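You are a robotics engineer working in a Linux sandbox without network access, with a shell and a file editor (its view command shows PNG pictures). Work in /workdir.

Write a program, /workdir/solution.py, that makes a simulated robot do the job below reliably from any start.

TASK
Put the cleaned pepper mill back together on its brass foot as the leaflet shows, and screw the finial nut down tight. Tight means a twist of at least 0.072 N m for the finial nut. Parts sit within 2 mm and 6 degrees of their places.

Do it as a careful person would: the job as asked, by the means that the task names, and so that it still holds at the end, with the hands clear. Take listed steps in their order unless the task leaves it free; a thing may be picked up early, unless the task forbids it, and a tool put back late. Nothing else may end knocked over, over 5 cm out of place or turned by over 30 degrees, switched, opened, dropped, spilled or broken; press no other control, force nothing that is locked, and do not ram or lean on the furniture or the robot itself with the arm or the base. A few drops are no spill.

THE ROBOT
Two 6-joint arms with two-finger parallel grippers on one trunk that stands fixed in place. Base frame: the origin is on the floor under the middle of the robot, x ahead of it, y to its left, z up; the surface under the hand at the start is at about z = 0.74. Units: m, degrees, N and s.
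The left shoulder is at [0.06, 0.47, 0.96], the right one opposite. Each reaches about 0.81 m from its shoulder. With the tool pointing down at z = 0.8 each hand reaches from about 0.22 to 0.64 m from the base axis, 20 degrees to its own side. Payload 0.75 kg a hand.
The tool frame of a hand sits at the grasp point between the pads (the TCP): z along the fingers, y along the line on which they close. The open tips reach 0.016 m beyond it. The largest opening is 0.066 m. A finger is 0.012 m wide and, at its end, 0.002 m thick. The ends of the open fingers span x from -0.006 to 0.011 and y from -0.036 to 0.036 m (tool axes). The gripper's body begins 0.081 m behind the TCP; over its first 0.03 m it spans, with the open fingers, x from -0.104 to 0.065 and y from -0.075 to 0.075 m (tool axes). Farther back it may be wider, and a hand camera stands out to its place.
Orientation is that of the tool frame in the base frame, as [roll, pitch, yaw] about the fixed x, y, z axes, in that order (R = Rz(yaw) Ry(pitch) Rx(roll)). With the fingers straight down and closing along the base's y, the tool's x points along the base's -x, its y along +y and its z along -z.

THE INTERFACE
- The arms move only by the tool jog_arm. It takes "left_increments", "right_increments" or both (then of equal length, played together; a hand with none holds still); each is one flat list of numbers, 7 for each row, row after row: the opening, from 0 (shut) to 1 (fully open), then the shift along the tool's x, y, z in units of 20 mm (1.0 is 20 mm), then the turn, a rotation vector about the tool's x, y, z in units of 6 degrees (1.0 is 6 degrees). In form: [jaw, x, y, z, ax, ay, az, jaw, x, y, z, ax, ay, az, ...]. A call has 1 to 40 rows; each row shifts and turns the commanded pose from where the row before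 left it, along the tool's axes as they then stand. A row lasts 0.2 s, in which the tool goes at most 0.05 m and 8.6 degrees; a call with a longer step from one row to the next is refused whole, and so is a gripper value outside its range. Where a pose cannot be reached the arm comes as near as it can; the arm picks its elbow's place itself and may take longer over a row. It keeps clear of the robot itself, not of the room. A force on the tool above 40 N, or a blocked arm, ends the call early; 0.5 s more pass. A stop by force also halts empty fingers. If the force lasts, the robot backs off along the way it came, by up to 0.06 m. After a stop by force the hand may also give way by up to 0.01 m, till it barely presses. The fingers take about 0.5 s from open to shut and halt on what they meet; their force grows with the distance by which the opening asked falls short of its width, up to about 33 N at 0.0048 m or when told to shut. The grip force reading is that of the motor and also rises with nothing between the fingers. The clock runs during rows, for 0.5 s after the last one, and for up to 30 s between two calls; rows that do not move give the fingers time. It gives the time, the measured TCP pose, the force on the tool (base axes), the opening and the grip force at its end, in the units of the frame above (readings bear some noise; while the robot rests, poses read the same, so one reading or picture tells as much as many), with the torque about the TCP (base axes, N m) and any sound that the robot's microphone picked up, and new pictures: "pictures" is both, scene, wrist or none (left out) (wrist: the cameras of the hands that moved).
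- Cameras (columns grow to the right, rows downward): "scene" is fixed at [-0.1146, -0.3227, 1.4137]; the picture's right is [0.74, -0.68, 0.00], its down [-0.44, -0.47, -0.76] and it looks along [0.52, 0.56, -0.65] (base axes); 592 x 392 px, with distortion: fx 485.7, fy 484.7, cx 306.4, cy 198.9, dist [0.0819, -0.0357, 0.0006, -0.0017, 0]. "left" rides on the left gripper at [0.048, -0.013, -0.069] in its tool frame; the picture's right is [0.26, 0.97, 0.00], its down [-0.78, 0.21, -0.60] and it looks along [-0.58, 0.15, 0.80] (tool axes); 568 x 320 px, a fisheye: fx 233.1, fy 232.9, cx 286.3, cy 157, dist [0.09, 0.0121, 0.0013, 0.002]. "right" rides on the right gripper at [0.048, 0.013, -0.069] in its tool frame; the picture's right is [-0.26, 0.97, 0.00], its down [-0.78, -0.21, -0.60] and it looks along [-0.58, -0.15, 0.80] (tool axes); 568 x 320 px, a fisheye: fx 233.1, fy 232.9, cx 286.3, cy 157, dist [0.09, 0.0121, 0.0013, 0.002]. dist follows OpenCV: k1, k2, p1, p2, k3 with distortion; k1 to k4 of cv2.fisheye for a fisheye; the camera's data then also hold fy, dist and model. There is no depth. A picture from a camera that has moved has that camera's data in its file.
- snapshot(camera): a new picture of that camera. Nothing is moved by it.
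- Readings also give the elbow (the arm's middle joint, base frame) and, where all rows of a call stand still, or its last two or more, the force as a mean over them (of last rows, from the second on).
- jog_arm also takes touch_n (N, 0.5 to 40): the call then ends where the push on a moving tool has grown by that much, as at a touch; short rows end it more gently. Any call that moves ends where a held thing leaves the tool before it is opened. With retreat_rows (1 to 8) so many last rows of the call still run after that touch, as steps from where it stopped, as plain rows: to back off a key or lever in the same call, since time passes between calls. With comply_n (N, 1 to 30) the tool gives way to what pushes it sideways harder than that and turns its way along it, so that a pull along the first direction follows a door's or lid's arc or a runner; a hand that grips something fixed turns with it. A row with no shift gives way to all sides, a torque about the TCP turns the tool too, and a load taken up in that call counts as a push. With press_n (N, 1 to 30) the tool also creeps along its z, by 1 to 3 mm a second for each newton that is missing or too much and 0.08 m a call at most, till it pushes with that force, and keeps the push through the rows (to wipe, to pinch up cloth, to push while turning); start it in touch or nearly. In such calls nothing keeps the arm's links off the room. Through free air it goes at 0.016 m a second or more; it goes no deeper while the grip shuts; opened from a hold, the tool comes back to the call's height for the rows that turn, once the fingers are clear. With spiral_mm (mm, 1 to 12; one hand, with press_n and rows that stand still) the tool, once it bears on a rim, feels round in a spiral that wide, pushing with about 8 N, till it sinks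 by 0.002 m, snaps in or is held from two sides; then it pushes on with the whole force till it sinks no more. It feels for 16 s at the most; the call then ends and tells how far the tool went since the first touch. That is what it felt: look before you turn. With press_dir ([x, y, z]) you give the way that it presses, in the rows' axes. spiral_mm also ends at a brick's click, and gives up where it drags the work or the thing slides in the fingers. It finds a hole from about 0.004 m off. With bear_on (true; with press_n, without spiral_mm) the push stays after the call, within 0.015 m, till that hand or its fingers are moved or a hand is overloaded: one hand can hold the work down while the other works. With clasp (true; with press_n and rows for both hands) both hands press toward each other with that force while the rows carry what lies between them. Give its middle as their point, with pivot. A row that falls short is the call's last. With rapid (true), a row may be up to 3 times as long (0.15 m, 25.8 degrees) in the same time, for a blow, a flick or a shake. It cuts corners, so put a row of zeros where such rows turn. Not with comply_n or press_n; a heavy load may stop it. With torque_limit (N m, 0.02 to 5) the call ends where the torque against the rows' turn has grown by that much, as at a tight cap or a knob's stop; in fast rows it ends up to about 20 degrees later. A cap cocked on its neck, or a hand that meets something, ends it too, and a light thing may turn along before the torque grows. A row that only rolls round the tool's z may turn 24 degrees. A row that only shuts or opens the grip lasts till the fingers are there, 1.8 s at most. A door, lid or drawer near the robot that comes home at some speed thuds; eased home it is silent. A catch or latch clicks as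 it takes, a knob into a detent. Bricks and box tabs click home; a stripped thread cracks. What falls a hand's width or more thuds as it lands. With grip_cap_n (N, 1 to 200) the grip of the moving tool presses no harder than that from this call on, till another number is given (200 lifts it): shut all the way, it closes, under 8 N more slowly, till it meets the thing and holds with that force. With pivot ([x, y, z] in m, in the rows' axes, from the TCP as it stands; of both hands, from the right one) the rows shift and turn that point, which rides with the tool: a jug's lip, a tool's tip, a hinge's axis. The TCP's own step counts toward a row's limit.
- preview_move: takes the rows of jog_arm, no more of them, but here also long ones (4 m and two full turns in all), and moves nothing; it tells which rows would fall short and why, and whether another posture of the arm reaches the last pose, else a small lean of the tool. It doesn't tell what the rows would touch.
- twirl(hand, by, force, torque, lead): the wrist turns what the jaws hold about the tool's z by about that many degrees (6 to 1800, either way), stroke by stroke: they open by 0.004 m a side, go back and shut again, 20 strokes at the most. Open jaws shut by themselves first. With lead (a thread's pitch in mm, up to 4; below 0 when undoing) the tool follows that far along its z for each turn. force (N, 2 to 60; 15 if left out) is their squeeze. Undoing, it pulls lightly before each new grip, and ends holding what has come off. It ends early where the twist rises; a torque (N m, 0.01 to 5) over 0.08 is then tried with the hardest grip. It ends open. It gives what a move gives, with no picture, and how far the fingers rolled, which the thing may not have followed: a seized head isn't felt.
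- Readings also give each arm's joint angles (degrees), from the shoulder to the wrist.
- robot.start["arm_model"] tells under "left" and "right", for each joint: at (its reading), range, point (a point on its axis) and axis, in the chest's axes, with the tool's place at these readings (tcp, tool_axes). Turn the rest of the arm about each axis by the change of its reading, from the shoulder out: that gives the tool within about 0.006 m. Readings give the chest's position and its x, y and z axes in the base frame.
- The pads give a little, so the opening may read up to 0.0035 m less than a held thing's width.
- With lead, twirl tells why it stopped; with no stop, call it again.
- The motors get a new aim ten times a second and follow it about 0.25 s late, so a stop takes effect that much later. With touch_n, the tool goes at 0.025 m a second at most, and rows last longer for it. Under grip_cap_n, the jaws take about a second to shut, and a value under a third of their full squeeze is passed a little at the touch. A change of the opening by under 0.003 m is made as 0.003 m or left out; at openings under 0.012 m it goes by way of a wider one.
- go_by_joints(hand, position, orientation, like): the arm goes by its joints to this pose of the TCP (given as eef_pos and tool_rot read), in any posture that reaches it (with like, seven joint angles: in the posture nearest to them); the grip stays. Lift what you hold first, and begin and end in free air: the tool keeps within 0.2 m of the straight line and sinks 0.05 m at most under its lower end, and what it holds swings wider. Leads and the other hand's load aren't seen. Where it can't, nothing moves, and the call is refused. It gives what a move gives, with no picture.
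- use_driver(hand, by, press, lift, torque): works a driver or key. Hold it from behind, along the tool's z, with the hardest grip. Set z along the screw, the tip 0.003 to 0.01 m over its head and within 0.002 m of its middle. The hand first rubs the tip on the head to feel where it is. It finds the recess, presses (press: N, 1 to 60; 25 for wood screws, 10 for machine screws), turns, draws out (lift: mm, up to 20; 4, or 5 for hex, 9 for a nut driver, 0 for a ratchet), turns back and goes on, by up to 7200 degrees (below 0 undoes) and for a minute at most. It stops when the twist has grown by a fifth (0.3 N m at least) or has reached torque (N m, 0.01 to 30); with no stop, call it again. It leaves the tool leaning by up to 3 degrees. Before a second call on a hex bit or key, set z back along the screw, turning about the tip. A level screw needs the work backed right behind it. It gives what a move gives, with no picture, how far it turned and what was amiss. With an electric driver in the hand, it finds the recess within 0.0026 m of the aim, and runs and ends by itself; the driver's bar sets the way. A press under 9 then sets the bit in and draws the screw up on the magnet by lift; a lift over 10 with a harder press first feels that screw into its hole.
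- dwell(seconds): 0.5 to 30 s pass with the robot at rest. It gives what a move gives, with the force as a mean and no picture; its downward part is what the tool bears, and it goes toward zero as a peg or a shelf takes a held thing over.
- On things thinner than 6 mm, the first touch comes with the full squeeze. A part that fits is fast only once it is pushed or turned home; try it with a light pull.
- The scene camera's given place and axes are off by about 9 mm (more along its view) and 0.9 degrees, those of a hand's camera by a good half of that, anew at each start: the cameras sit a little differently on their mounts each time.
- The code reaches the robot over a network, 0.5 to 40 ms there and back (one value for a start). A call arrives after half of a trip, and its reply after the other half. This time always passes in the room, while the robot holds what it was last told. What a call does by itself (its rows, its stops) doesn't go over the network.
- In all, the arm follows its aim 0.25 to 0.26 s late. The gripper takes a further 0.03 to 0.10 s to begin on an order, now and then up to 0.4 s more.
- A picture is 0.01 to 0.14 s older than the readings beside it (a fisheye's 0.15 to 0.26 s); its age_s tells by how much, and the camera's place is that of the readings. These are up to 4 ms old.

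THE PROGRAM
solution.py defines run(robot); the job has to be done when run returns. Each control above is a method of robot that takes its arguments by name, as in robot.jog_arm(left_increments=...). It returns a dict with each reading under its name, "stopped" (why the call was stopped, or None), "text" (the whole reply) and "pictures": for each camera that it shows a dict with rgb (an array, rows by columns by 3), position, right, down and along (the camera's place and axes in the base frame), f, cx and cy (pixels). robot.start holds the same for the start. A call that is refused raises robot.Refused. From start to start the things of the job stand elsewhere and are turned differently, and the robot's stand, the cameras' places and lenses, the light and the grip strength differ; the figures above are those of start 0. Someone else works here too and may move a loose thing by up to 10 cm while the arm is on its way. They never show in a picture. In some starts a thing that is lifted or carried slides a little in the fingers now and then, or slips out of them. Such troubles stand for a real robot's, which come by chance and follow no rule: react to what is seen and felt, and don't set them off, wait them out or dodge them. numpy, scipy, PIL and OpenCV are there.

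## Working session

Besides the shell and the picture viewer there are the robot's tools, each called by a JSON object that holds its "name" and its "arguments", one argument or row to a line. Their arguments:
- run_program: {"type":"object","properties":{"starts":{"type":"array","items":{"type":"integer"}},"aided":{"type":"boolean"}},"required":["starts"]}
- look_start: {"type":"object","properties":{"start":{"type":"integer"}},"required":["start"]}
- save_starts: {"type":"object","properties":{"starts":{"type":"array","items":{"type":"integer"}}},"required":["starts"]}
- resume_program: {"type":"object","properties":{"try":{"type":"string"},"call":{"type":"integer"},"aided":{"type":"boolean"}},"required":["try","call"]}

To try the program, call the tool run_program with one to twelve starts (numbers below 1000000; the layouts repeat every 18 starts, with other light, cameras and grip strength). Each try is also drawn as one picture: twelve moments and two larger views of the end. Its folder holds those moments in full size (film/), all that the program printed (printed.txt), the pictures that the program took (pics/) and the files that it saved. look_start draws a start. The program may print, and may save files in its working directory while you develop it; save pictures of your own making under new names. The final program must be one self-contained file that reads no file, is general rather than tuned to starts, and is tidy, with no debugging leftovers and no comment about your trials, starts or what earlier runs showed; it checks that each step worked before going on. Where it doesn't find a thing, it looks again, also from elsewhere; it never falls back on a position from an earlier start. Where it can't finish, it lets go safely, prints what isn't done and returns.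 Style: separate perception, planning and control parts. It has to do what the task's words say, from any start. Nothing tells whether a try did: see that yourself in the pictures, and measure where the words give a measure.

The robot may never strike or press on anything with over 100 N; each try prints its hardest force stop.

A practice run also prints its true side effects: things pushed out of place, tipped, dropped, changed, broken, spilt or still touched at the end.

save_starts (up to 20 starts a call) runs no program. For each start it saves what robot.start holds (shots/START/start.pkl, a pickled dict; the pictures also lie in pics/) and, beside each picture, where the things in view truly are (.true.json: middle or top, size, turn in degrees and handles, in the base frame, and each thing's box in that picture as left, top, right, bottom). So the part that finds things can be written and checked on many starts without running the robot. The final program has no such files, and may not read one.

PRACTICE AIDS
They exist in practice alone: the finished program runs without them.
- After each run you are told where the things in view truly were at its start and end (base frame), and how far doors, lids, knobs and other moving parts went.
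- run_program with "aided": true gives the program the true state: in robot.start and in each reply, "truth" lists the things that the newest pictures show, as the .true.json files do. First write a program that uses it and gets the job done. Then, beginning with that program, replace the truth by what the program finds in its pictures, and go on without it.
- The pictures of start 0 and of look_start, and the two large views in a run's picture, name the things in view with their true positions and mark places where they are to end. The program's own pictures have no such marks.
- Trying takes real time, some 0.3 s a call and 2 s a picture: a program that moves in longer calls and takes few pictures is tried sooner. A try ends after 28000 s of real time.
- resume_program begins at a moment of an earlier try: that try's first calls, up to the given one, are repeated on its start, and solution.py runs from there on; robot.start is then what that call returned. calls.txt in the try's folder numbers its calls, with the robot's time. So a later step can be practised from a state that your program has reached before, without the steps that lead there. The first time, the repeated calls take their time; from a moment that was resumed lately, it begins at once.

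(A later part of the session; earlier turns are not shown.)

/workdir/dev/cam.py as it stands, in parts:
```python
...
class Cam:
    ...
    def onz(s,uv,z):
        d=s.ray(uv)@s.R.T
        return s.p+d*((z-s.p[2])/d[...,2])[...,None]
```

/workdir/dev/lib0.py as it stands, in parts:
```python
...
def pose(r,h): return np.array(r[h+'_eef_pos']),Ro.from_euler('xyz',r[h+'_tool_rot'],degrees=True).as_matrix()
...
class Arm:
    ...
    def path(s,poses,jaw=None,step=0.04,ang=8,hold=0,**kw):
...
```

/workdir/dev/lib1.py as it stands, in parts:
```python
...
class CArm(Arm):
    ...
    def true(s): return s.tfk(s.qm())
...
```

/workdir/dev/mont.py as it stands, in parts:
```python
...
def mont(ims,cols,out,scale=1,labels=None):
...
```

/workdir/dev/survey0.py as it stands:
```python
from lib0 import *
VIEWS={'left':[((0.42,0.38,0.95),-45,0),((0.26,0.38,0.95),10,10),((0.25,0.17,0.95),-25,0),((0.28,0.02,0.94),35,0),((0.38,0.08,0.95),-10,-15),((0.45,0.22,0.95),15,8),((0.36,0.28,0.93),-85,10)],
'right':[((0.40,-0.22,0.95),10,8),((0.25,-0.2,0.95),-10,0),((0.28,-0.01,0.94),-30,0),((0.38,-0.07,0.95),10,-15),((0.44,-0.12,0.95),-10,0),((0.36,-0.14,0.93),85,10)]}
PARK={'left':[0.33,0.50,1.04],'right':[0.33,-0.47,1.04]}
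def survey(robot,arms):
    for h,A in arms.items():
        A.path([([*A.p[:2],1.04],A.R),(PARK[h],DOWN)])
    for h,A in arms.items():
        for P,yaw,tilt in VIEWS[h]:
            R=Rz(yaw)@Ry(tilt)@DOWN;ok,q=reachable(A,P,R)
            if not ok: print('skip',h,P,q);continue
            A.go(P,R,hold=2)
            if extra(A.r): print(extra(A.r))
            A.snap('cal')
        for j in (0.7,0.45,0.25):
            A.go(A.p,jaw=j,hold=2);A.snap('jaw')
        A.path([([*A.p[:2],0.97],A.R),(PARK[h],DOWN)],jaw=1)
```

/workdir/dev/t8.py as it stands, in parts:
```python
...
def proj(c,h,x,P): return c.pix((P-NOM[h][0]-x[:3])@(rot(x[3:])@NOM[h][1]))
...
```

View /workdir/v/a.png

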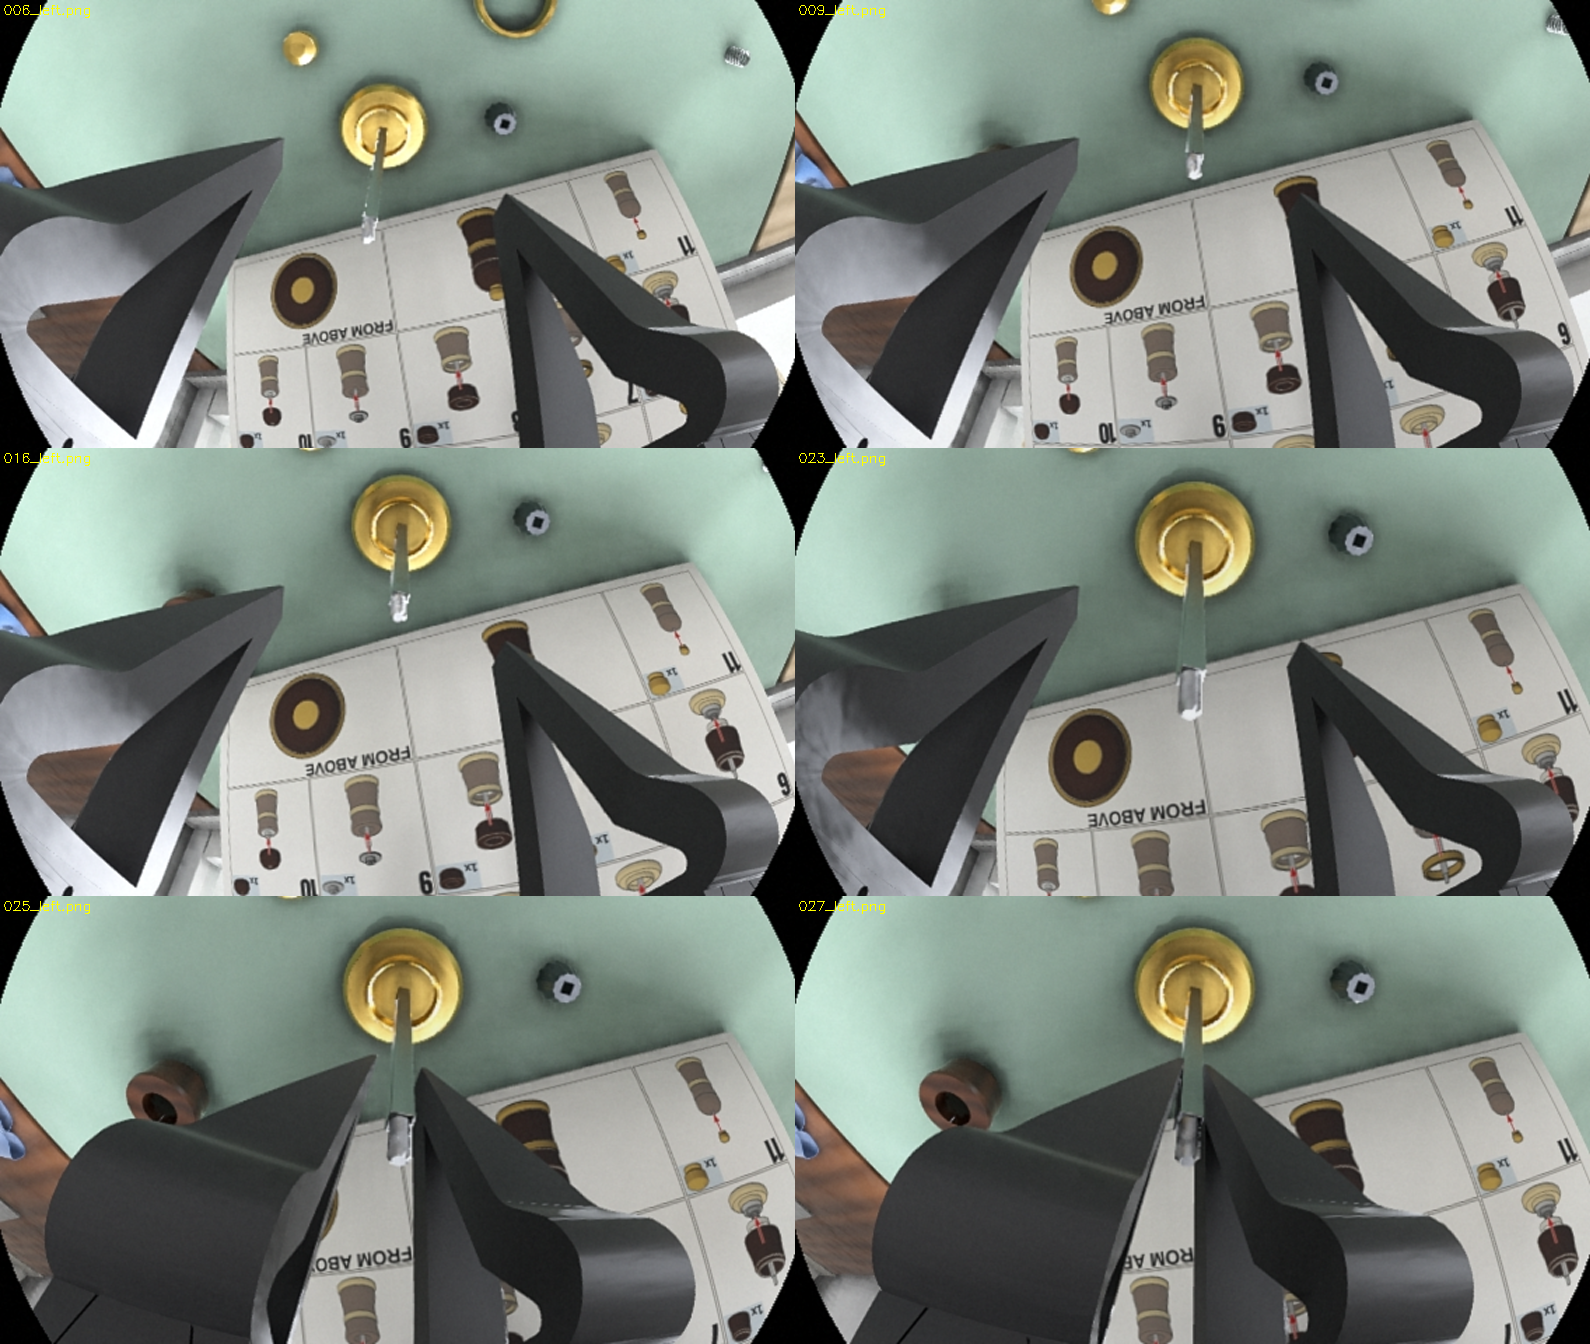

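View /workdir/v/b.png

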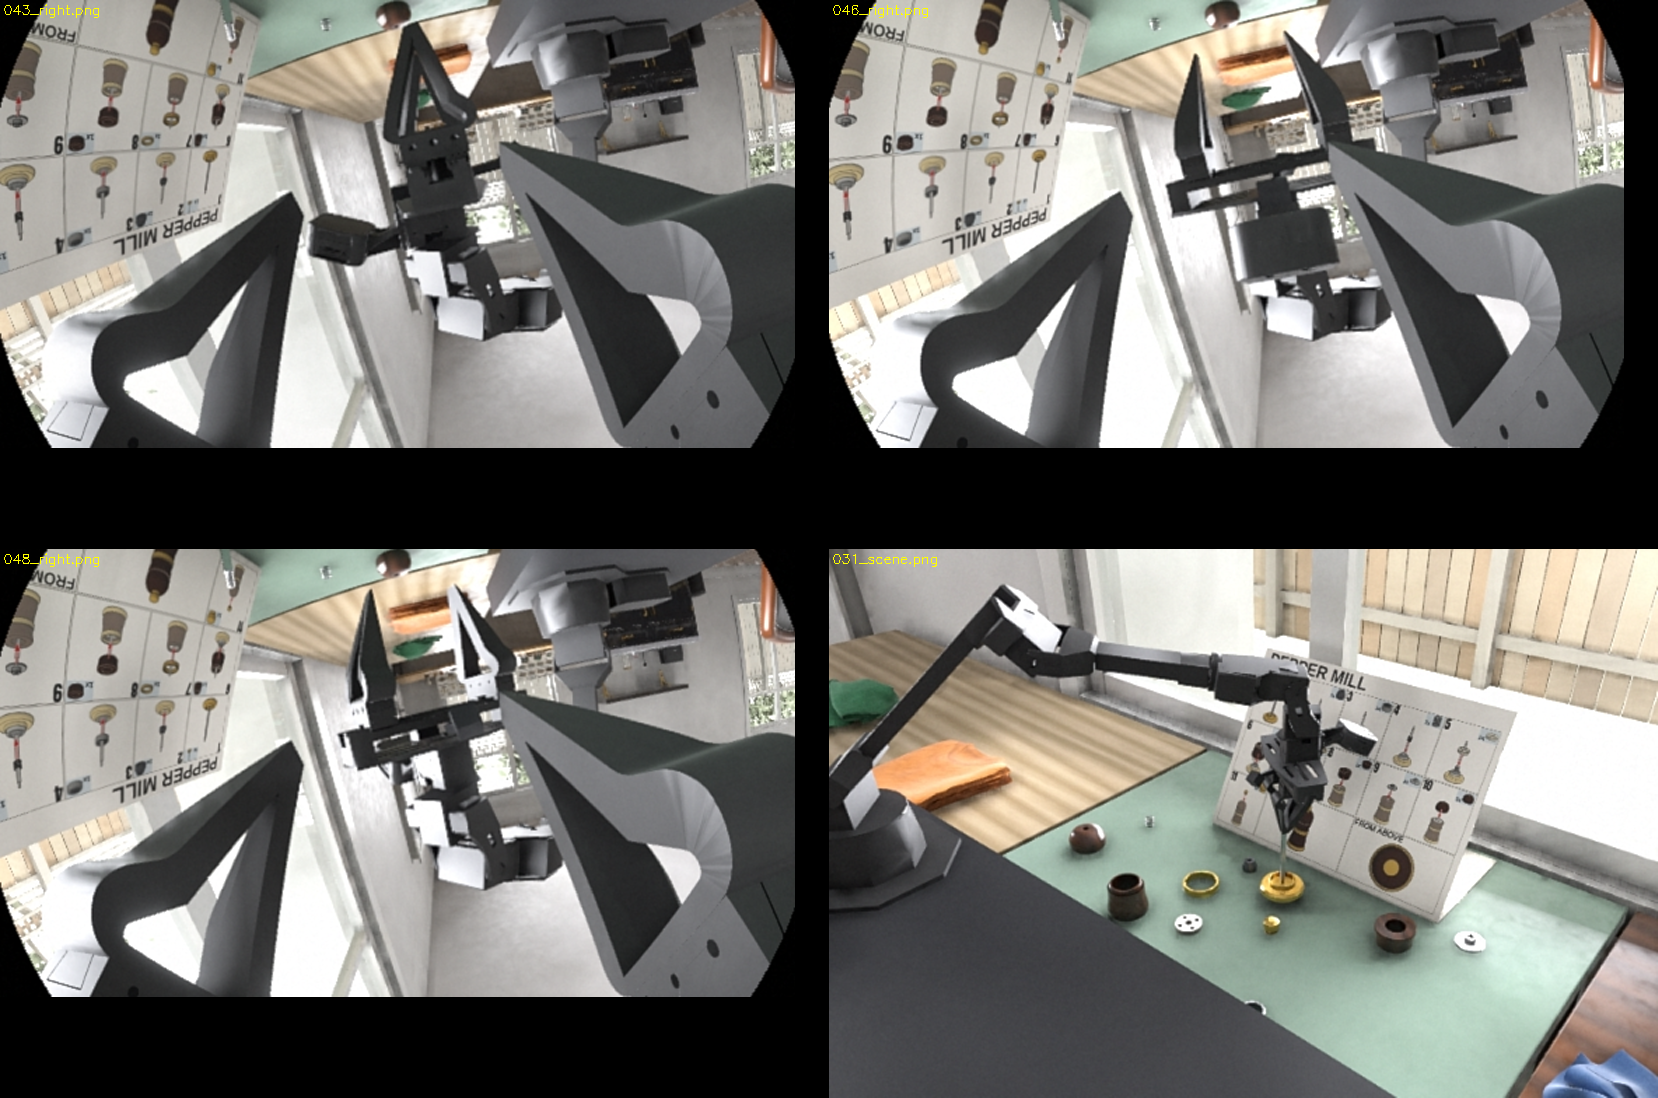

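```bash
cd /workdir; cat > dev/u1.py <<'E'
import sys;sys.path.insert(0,'/workdir/dev')
from lib1 import *
import cv2,mont,glob,json
for s in range(18):
    st=pickle.load(open(f'shots/{s}/start.pkl','rb'))
    T=json.load(open(glob.glob(f'shots/{s}/**/*scene.true.json',recursive=True)[0]))
    if s==0: print(type(T), T if not isinstance(T,list) else T[:2])
    break
log=pickle.load(open('runs/005_start13/log.pkl','rb'))
ims=[];lab=[]
for r in log:
    if r.get('tag')=='cal':
        h,p=list(r['pictures'].items())[0];ims.append(p['rgb'][...,::-1]);lab.append(h+str(np.round(p['position'],2)))
mont.mont(ims,3,'v/a.png',1,lab)
E
python3 dev/u1.py; cat dev/t9.py; cat dev/t5.py
```

```text
<class 'dict'> {'time_s': 0.0, 'things': [{'name': 'mill foot', 'centre': [0.406, 0.215, 0.807], 'size': [0.064, 0.064, 0.134], 'yaw': 147.0, 'tilt': 0, 'foot_top_z': [0.74, 0.874], 'box': [299, 163, 330, 225]}, {'name': 'cone burr', 'centre': [0.49, 0.203, 0.749], 'size': [0.023, 0.023, 0.017], 'yaw': 158.0, 'tilt': 0, 'foot_top_z': [0.74, 0.757], 'box': [341, 192, 352, 204]}, {'name': 'ring burr', 'centre': [0.307, 0.099, 0.747], 'size': [0.032, 0.032, 0.014], 'yaw': 117.0, 'tilt': 0, 'foot_top_z': [0.74, 0.754], 'box': [309, 258, 327, 276]}, {'name': 'spring', 'centre': [0.526, 0.352, 0.748], 'size': [0.014, 0.014, 0.016], 'yaw': -53.0, 'tilt': 0, 'foot_top_z': [0.74, 0.756], 'box': [310, 157, 315, 166]}, {'name': 'shaft guide', 'centre': [0.301, 0.209, 0.744], 'size': [0.037, 0.037, 0.008], 'yaw': 18.0, 'tilt': 0, 'foot_top_z': [0.74, 0.748], 'box': [268, 231, 287, 247]}, {'name': 'tall barrel', 'centre': [0.31, 0.408, 0.764], 'size': [0.058, 0.058, 0.048], 'yaw': -67.0, 'tilt': 0, 'foot_top_z': [0.74, 0.788], 'box': [210, 168, 237, 200]}, {'name': 'brass band', 'centre': [0.3, -0.099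, 0.746], 'size': [0.054, 0.054, 0.012], 'yaw': -149.0, 'tilt': 0, 'foot_top_z': [0.74, 0.752], 'box': [383, 322, 417, 355]}, {'name': 'short barrel', 'centre': [0.448, 0.016, 0.754], 'size': [0.056, 0.056, 0.029], 'yaw': -85.0, 'tilt': 0, 'foot_top_z': [0.74, 0.769], 'box': [388, 236, 418, 266]}, {'name': 'drive plate', 'centre': [0.532, 0.047, 0.746], 'size': [0.039, 0.039, 0.012], 'yaw': 134.0, 'tilt': 0, 'foot_top_z': [0.74, 0.752], 'box': [406, 221, 426, 236]}, {'name': 'mill head', 'centre': [0.452, 0.33, 0.756], 'size': [0.057, 0.057, 0.032], 'yaw': -45.0, 'tilt': 0, 'foot_top_z': [0.74, 0.772], 'box': [283, 166, 307, 188]}, {'name': 'finial nut', 'centre': [0.528, 0.132, 0.75], 'size': [0.022, 0.022, 0.02], 'yaw': -85.0, 'tilt': 0, 'foot_top_z': [0.74, 0.76], 'box': [377, 201, 389, 212]}, {'name': 'pepper mill leaflet', 'centre': [0.675, 0.217, 0.873], 'size': [0.42, 0.193, 0.265], 'yaw': -91.0, 'tilt': 0, 'foot_top_z': [0.74, 1.005], 'box': [308, 22, 524, 228]}]}
import sys;sys.path.insert(0,'/workdir/dev')
from cam import *
from scipy.optimize import least_squares
data=pickle.load(open('v/cal.pkl','rb'));m,X,NOM=pickle.load(open('v/finger2.pkl','rb'))
out={}
for key,(K,obs) in data.items():
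    if key[0]!=13: continue
    h=key[1]
    def campose(x,o):
        c,q,(p,R),O=o
        p1,R1=K.fk(q+x[:6]);b=K.pt[1];Q=rot(x[12:15])
        R1=Q@R1;p1=Q@(p1-b)+b+x[15:18]
        return p1+R1@(NOM[h][0]+X[key][:3]+x[6:9]),R1@rot(x[9:12]+X[key][3:])@NOM[h][1]
    for sb in (1e-5,1):
        def f(x):
            out=[]
            for o in obs:
                p,R=campose(x,o);W=np.array([a[0] for a in o[3]]);uv=np.array([a[1] for a in o[3]])
                out.append((o[0].pix((W-p)@R)-uv).ravel())
            return np.concatenate(out+[x[:6]/0.05,x[6:9]/0.0005,x[9:12]/0.005,x[12:15]/0.02/sb,x[15:18]/0.01/sb])
        o=least_squares(f,np.zeros(18),loss='soft_l1',f_scale=0.7,x_scale=0.01);x=o.x
        print(key,'med %.2f p90 %.2f'%(np.median(np.abs(o.fun[:-18])),np.percentile(np.abs(o.fun[:-18]),90)),'dq',np.degrees(x[:6]).round(1),'cam',(x[6:9]*1e3).round(1),np.degrees(x[9:12]).round(1),'b',np.degrees(x[12:15]).round(1),(x[15:]*1e3).round(1))
    out[h]=dict(dq=x[:6],cp=NOM[h][0]+X[key][:3]+x[6:9],cR=rot(x[9:12]+X[key][3:])@NOM[h][1],Q=rot(x[12:15]),t=x[15:18])
pickle.dump(out,open('v/cal13.pkl','wb'))
import sys;sys.path.insert(0,'/workdir/dev')
from cam import *
from scipy.optimize import least_squares
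data=pickle.load(open('v/cal.pkl','rb'))
for key,(K,obs) in data.items():
    print(key)
    def campose(x,o,mode):
        c,q,(p,R),O=o
        p0,R0,J=K.fk(q,True)
        Rc=R.T@c.R;pc=R.T@(c.p-p)
        dq=x[:6].copy()
        if 'g' in mode:
            # gravity torque proxies
            pw=p0-0.1*R0[:,2]
            Jw=np.cross(J[3:].T,pw-p0)+J[:3].T
            dq=dq+x[12:18]*(-Jw[:,2])/0.4
        if 'j' not in mode: dq=dq*0
        p1,R1=K.fk(q+dq)
        R1=R1@R0.T@R;p1=p1-p0+p
        if 'b' in mode: R1=rot(x[18:21])@R1;p1=p1+x[21:24]
        return p1+R1@(pc+x[6:9]),R1@rot(x[9:12])@Rc
    for mode in ('','j','jg','jgb'):
        def f(x):
            out=[]
            for o in obs:
                p,R=campose(x,o,mode);W=np.array([a[0] for a in o[3]]);uv=np.array([a[1] for a in o[3]])
                out.append((o[0].pix((W-p)@R)-uv).ravel())
            return np.concatenate(out+[x[:6]/0.05,x[6:9]/0.005,x[9:12]/0.01,x[12:18]/0.05,x[18:21]/0.02,x[21:24]/0.005])
        o=least_squares(f,np.zeros(24),loss='soft_l1',f_scale=0.7,x_scale=0.01);x=o.x
        print('  ',mode,'med %.2f p90 %.2f'%(np.median(np.abs(o.fun[:-24])),np.percentile(np.abs(o.fun[:-24]),90)),'dq',np.degrees(x[:6]).round(1),'cam',(x[6:9]*1e3).round(1),np.degrees(x[9:12]).round(1),'g',np.degrees(x[12:18]).round(1),'b',np.degrees(x[18:21]).round(1),(x[21:]*1e3).round(1))
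```

View /workdir/v/a.png

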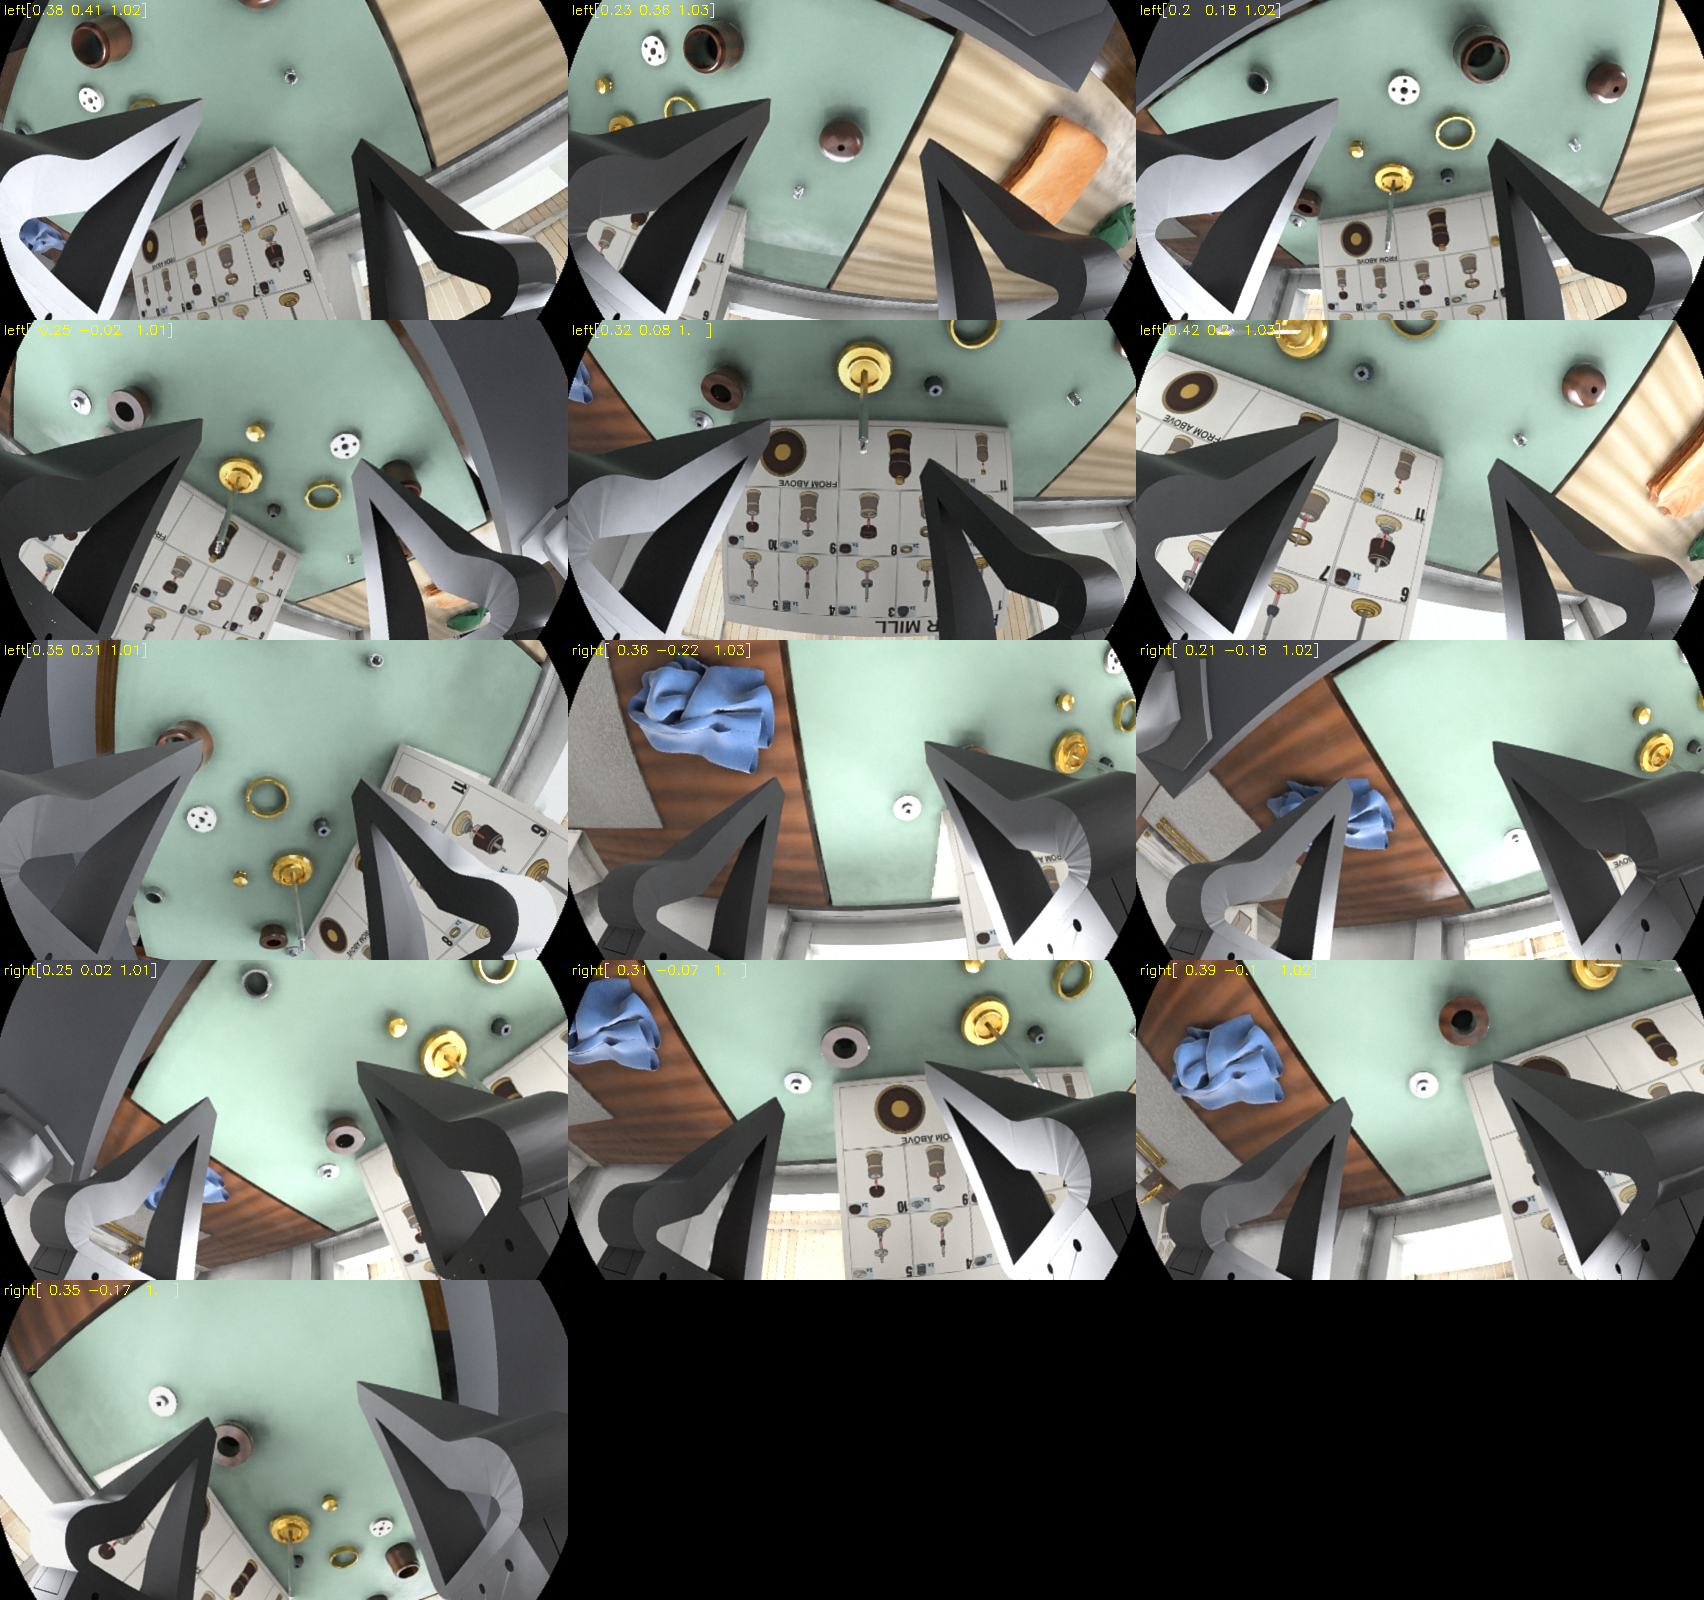

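```bash
cd /workdir; cat > dev/u1.py <<'E'
import sys;sys.path.insert(0,'/workdir/dev')
from lib1 import *
import cv2,mont,glob,json
log=pickle.load(open('runs/005_start13/log.pkl','rb'));cal=pickle.load(open('v/cal13.pkl','rb'))
class Rb: start=log[0]
A={h:CArm(Rb,h,[],cal) for h in ('left','right')}
cams=[]
for r in log:
    if r.get('tag')=='cal':
        h,p=list(r['pictures'].items())[0];a=A[h];a.r=r['last'];P,R=a.true();c=Cam(p);c.p=P+R@a.c['cp'];c.R=R@a.c['cR'];cams.append(c)
for i,uv in ((6,(49,50)),(6,(52,100)),(9,(163,5)),(9,(100,110)),(9,(73,210)),(3,(520,100)),(3,(497,50))):
    c=cams[i];print(i,c.p,[c.onz(uv,z).round(3) for z in (0.82,0.833,0.85)])
for s in range(18):
    T=json.load(open(glob.glob(f'shots/{s}/**/*scene.true.json',recursive=True)[0]))['things']
    D={}
    for f in glob.glob(f'shots/{s}/**/*.true.json',recursive=True):
        for t in json.load(open(f))['things']: D[t['name']]=t
    N=['mill foot','cone burr','ring burr','spring','shaft guide','tall barrel','brass band','short barrel','drive plate','mill head','finial nut','pepper mill leaflet']
    print(s,' '.join('%s(%d,%d)'%(n.split()[-1][:2] if 'barrel' not in n and 'burr' not in n else n[:2],D[n]['centre'][0]*100+.5,np.round(D[n]['centre'][1]*100)) if n in D else '--' for n in N))
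E
python3 dev/u1.py
```

```text
6 [0.353 0.314 1.001] [array([0.165, 0.283, 0.82 ]), array([0.178, 0.285, 0.833]), array([0.196, 0.288, 0.85 ])]
6 [0.353 0.314 1.001] [array([0.165, 0.238, 0.82 ]), array([0.178, 0.243, 0.833]), array([0.196, 0.25 , 0.85 ])]
9 [0.251 0.015 1.012] [array([ 0.169, -0.062,  0.82 ]), array([ 0.174, -0.057,  0.833]), array([ 0.182, -0.05 ,  0.85 ])]
9 [0.251 0.015 1.012] [array([ 0.157, -0.205,  0.82 ]), array([ 0.163, -0.19 ,  0.833]), array([ 0.172, -0.171,  0.85 ])]
9 [0.251 0.015 1.012] [array([ 0.158, -0.492,  0.82 ]), array([ 0.164, -0.458,  0.833]), array([ 0.172, -0.413,  0.85 ])]
3 [ 0.239 -0.016  0.999] [array([0.128, 0.189, 0.82 ]), array([0.136, 0.174, 0.833]), array([0.147, 0.154, 0.85 ])]
3 [ 0.239 -0.016  0.999] [array([0.138, 0.121, 0.82 ]), array([0.145, 0.111, 0.833]), array([0.155, 0.098, 0.85 ])]
0 fo(41,22) co(49,20) ri(31,10) sp(53,35) gu(30,21) ta(31,41) ba(30,-10) sh(45,2) pl(53,5) he(45,33) nu(53,13) le(68,22)
1 fo(45,10) co(22,12) ri(24,20) sp(42,-9) gu(28,6) ta(32,16) ba(43,-2) sh(33,-10) pl(28,29) he(37,25) nu(41,37) le(61,9)
2 fo(49,21) co(40,15) ri(36,3) sp(43,41) gu(46,12) ta(33,43) ba(53,-11) sh(45,5) pl(36,-8) he(31,21) nu(42,23) le(67,8)
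3 fo(31,23) co(46,17) ri(46,6) sp(39,15) gu(40,-11) ta(30,40) ba(41,-3) sh(52,-17) pl(41,10) he(47,29) nu(40,34) le(67,16)
4 fo(37,28) co(45,4) ri(53,-5) sp(29,36) gu(31,3) ta(41,15) ba(34,-12) sh(45,-6) pl(45,-20) he(51,13) nu(27,31) le(68,14)
5 fo(56,-4) co(44,3) ri(48,33) sp(49,16) gu(45,26) ta(56,42) ba(37,-8) sh(42,10) pl(33,8) he(51,10) nu(52,25) le(73,22)
6 fo(35,-8) co(37,35) ri(26,-8) sp(47,0) gu(56,-17) ta(30,32) ba(35,-19) sh(34,6) pl(45,7) he(25,19) nu(40,25) le(63,9)
7 fo(46,13) co(29,9) ri(41,-1) sp(54,13) gu(34,5) ta(38,22) ba(30,-15) sh(43,-17) pl(54,-12) he(33,32) nu(52,22) le(68,13)
8 fo(29,10) co(24,22) ri(42,16) sp(48,25) gu(32,-9) ta(32,32) ba(45,7) sh(38,-20) pl(45,-3) he(52,37) nu(41,29) le(62,9)
9 fo(51,11) co(46,-1) ri(40,2) sp(35,6) gu(53,2) ta(40,25) ba(33,-14) sh(44,-8) pl(43,12) he(35,35) nu(29,44) le(67,14)
10 fo(29,-8) co(36,3) ri(47,10) sp(32,0) gu(46,18) ta(51,28) ba(47,-12) sh(53,-3) pl(31,11) he(43,38) nu(46,3) le(68,14)
11 fo(29,1) co(24,17) ri(28,10) sp(42,13) gu(34,16) ta(25,32) ba(30,-15) sh(40,-6) pl(22,25) he(34,28) nu(43,31) le(57,14)
12 fo(44,18) co(26,44) ri(31,-10) sp(47,27) gu(44,11) ta(37,45) ba(27,3) sh(48,-11) pl(35,30) he(31,22) nu(35,-3) le(61,20)
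13 fo(44,8) co(46,16) ri(23,-4) sp(45,37) gu(31,14) ta(28,23) ba(38,19) sh(46,-10) pl(52,-17) he(35,41) nu(37,5) le(62,9)
14 fo(47,14) co(41,24) ri(46,5) sp(40,0) gu(48,23) ta(39,32) ba(33,-4) sh(35,15) pl(46,-7) he(50,34) nu(46,43) le(66,10)
15 fo(33,7) co(31,-4) ri(30,-16) sp(48,-14) gu(35,20) ta(28,29) ba(44,15) sh(41,-20) pl(47,6) he(49,35) nu(40,-3) le(63,10)
16 fo(30,29) co(22,22) ri(34,15) sp(22,6) gu(22,-3) ta(28,13) ba(30,-16) sh(40,-10) pl(39,-26) he(42,22) nu(43,4) le(57,4)
17 fo(44,18) co(53,23) ri(41,-4) sp(51,10) gu(28,4) ta(38,34) ba(35,18) sh(49,-13) pl(52,5) he(48,30) nu(27,13) le(68,15)
```

```bash
cd /workdir; cat > dev/u2.py <<'E'
import sys;sys.path.insert(0,'/workdir/dev')
from lib1 import *
import cv2,mont
log=pickle.load(open('runs/006_start13/log.pkl','rb'))
ims=[]
for r in log:
    if r.get('tag')=='hand':
        c=Cam(r['pictures']['right']);c.p,c.R=r['cam'];p,R=r['other']
        cc=R.T@(c.p-p);print(cc)
        # rectify on the tool plane that faces the camera
        u=np.arange(-130,130,0.5)/1e3;z=np.arange(-230,40,0.5)/1e3;U,Z=np.meshgrid(u,z)
        ax=0 if abs(cc[1])>abs(cc[0]) else 1
        X=np.zeros(U.shape+(3,));X[...,ax]=U;X[...,2]=Z
        m=c.proj(X@R.T+p).astype(np.float32)
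        im=cv2.remap((255*(c.rgb[...,::-1]/255.)**0.6).astype(np.uint8),m[...,0],m[...,1],cv2.INTER_CUBIC)
        for a in range(-120,130,20):
            cv2.line(im,((a+130)*2,0),((a+130)*2,6),(0,0,255));cv2.putText(im,str(a),((a+130)*2-10,18),0,0.35,(0,0,255))
            for b in range(-220,40,20): cv2.circle(im,((a+130)*2,(b+230)*2),1,(0,0,255),-1)
        for b in range(-220,40,20): cv2.putText(im,str(b),(0,(b+230)*2),0,0.35,(0,0,255))
        ims.append(im)
mont.mont(ims,3,'v/a.png')
E
python3 dev/u2.py
```

```text
[ 0.003 -0.245 -0.067]
[-0.245 -0.005 -0.067]
[ 0.213 -0.12  -0.066]
```

View /workdir/v/a.png

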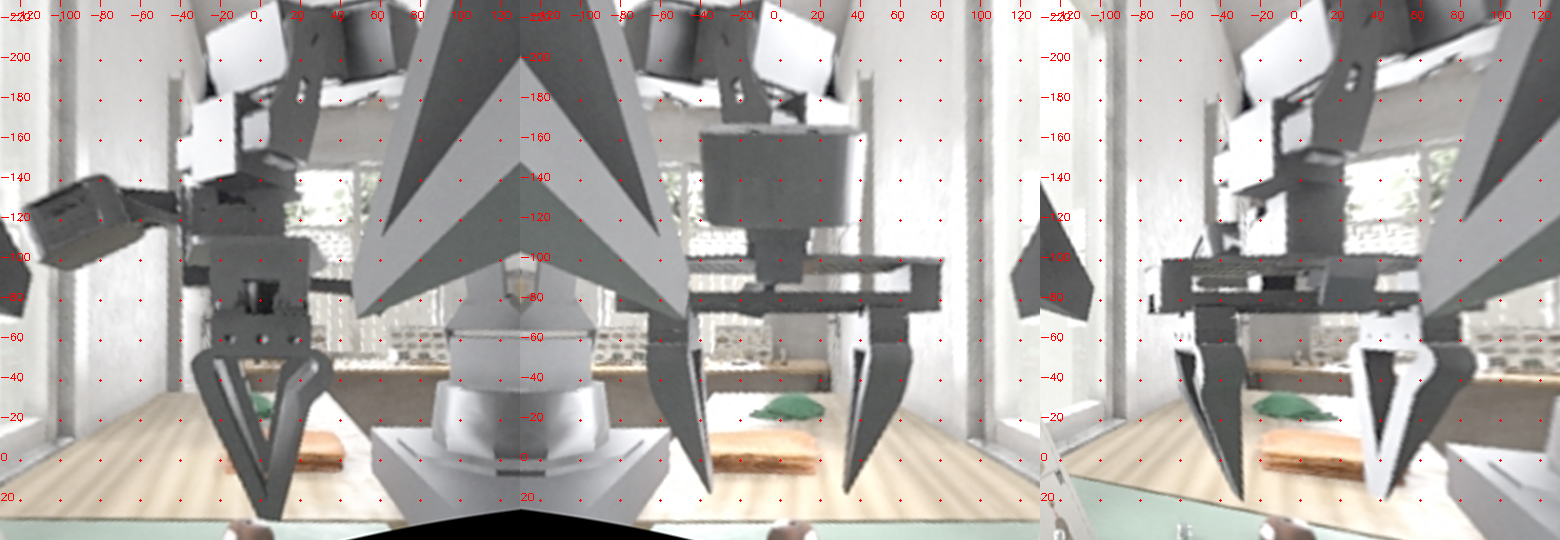

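```bash
cd /workdir; cat > dev/u3.py <<'E'
import sys;sys.path.insert(0,'/workdir/dev')
from lib1 import *
log=pickle.load(open('runs/006_start13/log.pkl','rb'))
K=Kin(log[0],'left');pq=pc=None
for r in log[1:]:
    if 'cmd' in r and r['cmd'][0]=='left':
        qr=np.radians(r['left_joint angles'])[J6]
        qm=np.degrees(K.ik(*pose(r,'left'),qr));qc=np.degrees(K.ik(*r['cmd'][1:],qr))
        if pq is not None: print('%5.1f'%r['time'],'dc',(qc-pc).round(2),'dq',(qm-pq).round(2),'lag',(qc-qm).round(2),'rd',(np.degrees(qr)-qm).round(2))
        pq,pc=qm,qc
E
python3 dev/u3.py; cat runs/003_start0/solution.py | head -60
```

```text
  8.2 dc [ 50.47  60.54 -65.94   3.42   7.04  21.71] dq [ 50.7   60.01 -65.3    2.46   7.13  22.02] lag [ 0.23  0.57 -1.01 -0.04  0.12 -0.08] rd [-0.03  0.02 -0.03  0.04  0.02 -0.02]
  9.5 dc [  0.8   -8.92  19.85   0.01 -10.93   0.72] dq [  0.67  -7.16  18.36   0.14 -10.63   0.3 ] lag [ 0.37 -1.19  0.48 -0.17 -0.18  0.35] rd [ 0.   -0.02  0.01  0.   -0.05 -0.03]
 10.7 dc [ -0.78   9.34 -14.87  -0.01   5.54  -0.74] dq [ -0.31   7.83 -13.63  -0.02   5.19  -0.07] lag [-0.11  0.32 -0.77 -0.16  0.18 -0.32] rd [ 0.01  0.06 -0.16  0.03  0.16 -0.05]
 11.8 dc [-0.08  1.45 -0.76 -0.   -0.68 -0.08] dq [-0.03  1.57 -0.97  0.08 -0.3  -0.16] lag [-0.16  0.2  -0.56 -0.23 -0.21 -0.25] rd [-0.06 -0.01  0.01 -0.05 -0.04 -0.1 ]
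 12.9 dc [-0.35  0.04 -0.28 -0.08 -0.4  -0.2 ] dq [-0.27  0.08 -0.38 -0.18 -0.66 -0.39] lag [-0.23  0.17 -0.45 -0.13  0.06 -0.05] rd [ 0.02  0.11 -0.11  0.03  0.12 -0.  ]
 14.1 dc [ 0.56  0.13 -0.18 -0.05  0.19  0.4 ] dq [ 0.    0.04 -0.08 -0.    0.04  0.  ] lag [ 0.33  0.25 -0.55 -0.19  0.21  0.34] rd [ 0.02  0.07 -0.03  0.03 -0.01 -0.  ]
 15.2 dc [ 0.12  0.08 -0.1  -0.05  0.42  0.14] dq [ 0.08  0.24 -0.42 -0.18  0.64  0.12] lag [ 0.36  0.1  -0.23 -0.06 -0.01  0.37] rd [-0.06  0.04 -0.01  0.01  0.04 -0.03]
 16.3 dc [ 0.   -1.14  1.03  0.27 -0.61  0.  ] dq [-0.01 -0.09  0.13  0.13  0.02  0.08] lag [ 0.37 -0.95  0.66  0.08 -0.64  0.28] rd [-0.05  0.13 -0.24 -0.01  0.12 -0.11]
 18.2 dc [-0.3   2.68  3.9  -0.07 -5.77 -0.36] dq [ 0.05  1.57  3.91  0.   -6.41 -0.02] lag [ 0.02  0.16  0.65  0.01  0.   -0.06] rd [-0.    0.06 -0.05 -0.01  0.13 -0.09]
 19.4 dc [ 0.    0.04  0.48  0.   -0.   -0.2 ] dq [-0.02  0.32  0.25  0.05  0.35 -0.01] lag [ 0.04 -0.11  0.87 -0.04 -0.35 -0.25] rd [ 0.01  0.04 -0.   -0.07 -0.02 -0.08]
 20.5 dc [ 0.04 -0.93  0.4  -0.08 -0.4  -0.05] dq [ 0.01 -0.06  0.93 -0.1  -0.82 -0.42] lag [ 0.08 -0.98  0.35 -0.02  0.07  0.13] rd [ 0.01 -0.   -0.03 -0.06  0.1  -0.05]
 21.6 dc [ 0.   -0.1  -1.15  0.16  0.19  0.45] dq [-0.03  0.08 -0.71  0.26  0.45  0.05] lag [ 0.11 -1.16 -0.09 -0.12 -0.19  0.53] rd [ 0.04 -0.09  0.08 -0.03 -0.05 -0.01]
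 22.7 dc [ 0.07 -0.18  0.75 -0.16 -0.    0.33] dq [ 0.04 -0.05  0.01 -0.23  0.29  0.39] lag [ 0.14 -1.3   0.65 -0.05 -0.48  0.47] rd [ 0.   -0.04  0.07  0.   -0.04  0.01]
 24.3 dc [-0. -0.  0.  0. -0. -0.] dq [ 0.01 -0.09  0.17  0.15 -0.33  0.07] lag [ 0.13 -1.21  0.48 -0.2  -0.15  0.4 ] rd [-0.    0.05 -0.09  0.06  0.09  0.04]
 26.2 dc [-0.  0. -0.  0.  0. -0.] dq [-0.02 -0.07  0.15 -0.12 -0.17  0.29] lag [ 0.15 -1.14  0.33 -0.08  0.02  0.1 ] rd [ 0.01  0.03 -0.15 -0.03  0.15 -0.05]
 28.4 dc [-0.   -1.1  -2.78 -0.03  3.87  0.23] dq [-0.01 -0.22 -2.03 -0.08  3.93  0.  ] lag [ 0.16 -2.02 -0.42 -0.04 -0.04  0.33] rd [ 0.03 -0.06  0.08 -0.05 -0.08  0.05]
 30.7 dc [-0.11  2.32  2.39  0.11 -3.81 -0.75] dq [ 0.02  0.44  1.53  0.16 -3.66 -0.39] lag [ 0.03 -0.14  0.44 -0.09 -0.19 -0.03] rd [ 0.01  0.   -0.05 -0.01  0.08  0.04]
 32.3 dc [-0. -0.  0.  0. -0. -0.] dq [ 0.02 -0.    0.03 -0.02  0.29  0.03] lag [ 0.02 -0.13  0.41 -0.07 -0.48 -0.07] rd [-0.01  0.1  -0.18  0.01  0.1   0.  ]
 33.4 dc [ 0.03 -3.71 -8.67 -0.01 12.38  0.12] dq [-0.1  -2.31 -8.02  0.1  11.75 -0.  ] lag [ 0.15 -1.54 -0.24 -0.18  0.15  0.06] rd [-0.01  0.01  0.04  0.   -0.06 -0.09]
 35.0 dc [  6.51 -23.71  43.2    0.11 -19.55  39.33] dq [  6.26 -24.37  42.66  -0.15 -19.4   38.85] lag [ 0.39 -0.88  0.31  0.07 -0.    0.53] rd [ 0.03 -0.02 -0.02 -0.05 -0.05 -0.05]
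 42.9 dc [ 0. -0.  0. -0. -0.  0.] dq [ 0.1  -0.33  0.46 -0.01 -0.28  0.19] lag [ 0.29 -0.55 -0.15  0.08  0.27  0.34] rd [-0.07  0.01 -0.08 -0.04  0.02 -0.04]
 46.3 dc [  0.02  -0.01   0.01  -0.07   0.01 -89.96] dq [  0.03  -0.07   0.06  -0.05  -0.01 -89.57] lag [ 0.29 -0.49 -0.21  0.07  0.29 -0.04] rd [-0.09  0.08 -0.14  0.01  0.13 -0.07]
 51.0 dc [ -0.03  -0.01   0.02   0.07  -0.06 149.95] dq [  0.02   0.03  -0.08   0.18  -0.24 149.4 ] lag [ 0.25 -0.52 -0.11 -0.04  0.47  0.51] rd [-0.01 -0.04 -0.06  0.03  0.07 -0.07]
import sys;sys.path.insert(0,'/workdir/dev')
from lib0 import *
def run(robot):
    log=[];A=Arm(robot,'left',log);t0=time.time()
    def rep(tag):
        p,R=A.meas()
        print(tag,'t %.1f'%A.r['time'],'cmd-meas q',np.degrees(A.qc()-A.qm()),'fk',np.degrees(A.qm()-A.qread()).round(2),'err',(p-A.p)*1000,A.r['left_ft_force'])
    A.go(A.p,hold=2);rep('still')
    for P in ([0.38,0.2,0.93],[0.5,0.3,0.8],[0.3,0.0,0.82]):
        if P[2]<0.9:
            A.go([*A.p[:2],0.95]);A.go([*P[:2],0.95])
        A.go(P,DOWN,hold=2);rep('at')
        q=A.qc()
        for sg in (1,-1,1,-1):
            A.path([A.k.fk(q+sg*np.radians([2,1.5,1.5,4,3,4])),A.k.fk(q)],hold=3,step=0.01);rep('from %d'%sg)
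            if P[2]>0.9: A.snap('from%d'%sg)
        for sg in (1,-1):
            A.path([A.k.fk(q+sg*(-1)**i*np.radians([1.5,1.5,1.5,3,2,3])*(1-i/12)) for i in range(13)],hold=2,step=0.05,ang=8.5);rep('dither %d'%sg)
            if P[2]>0.9: r=A.snap('dither')
    print(r.keys(),r['text'])
    A.go([*A.p[:2],0.95])
    print(time.time()-t0)
    pickle.dump(log,open('log.pkl','wb'))
```

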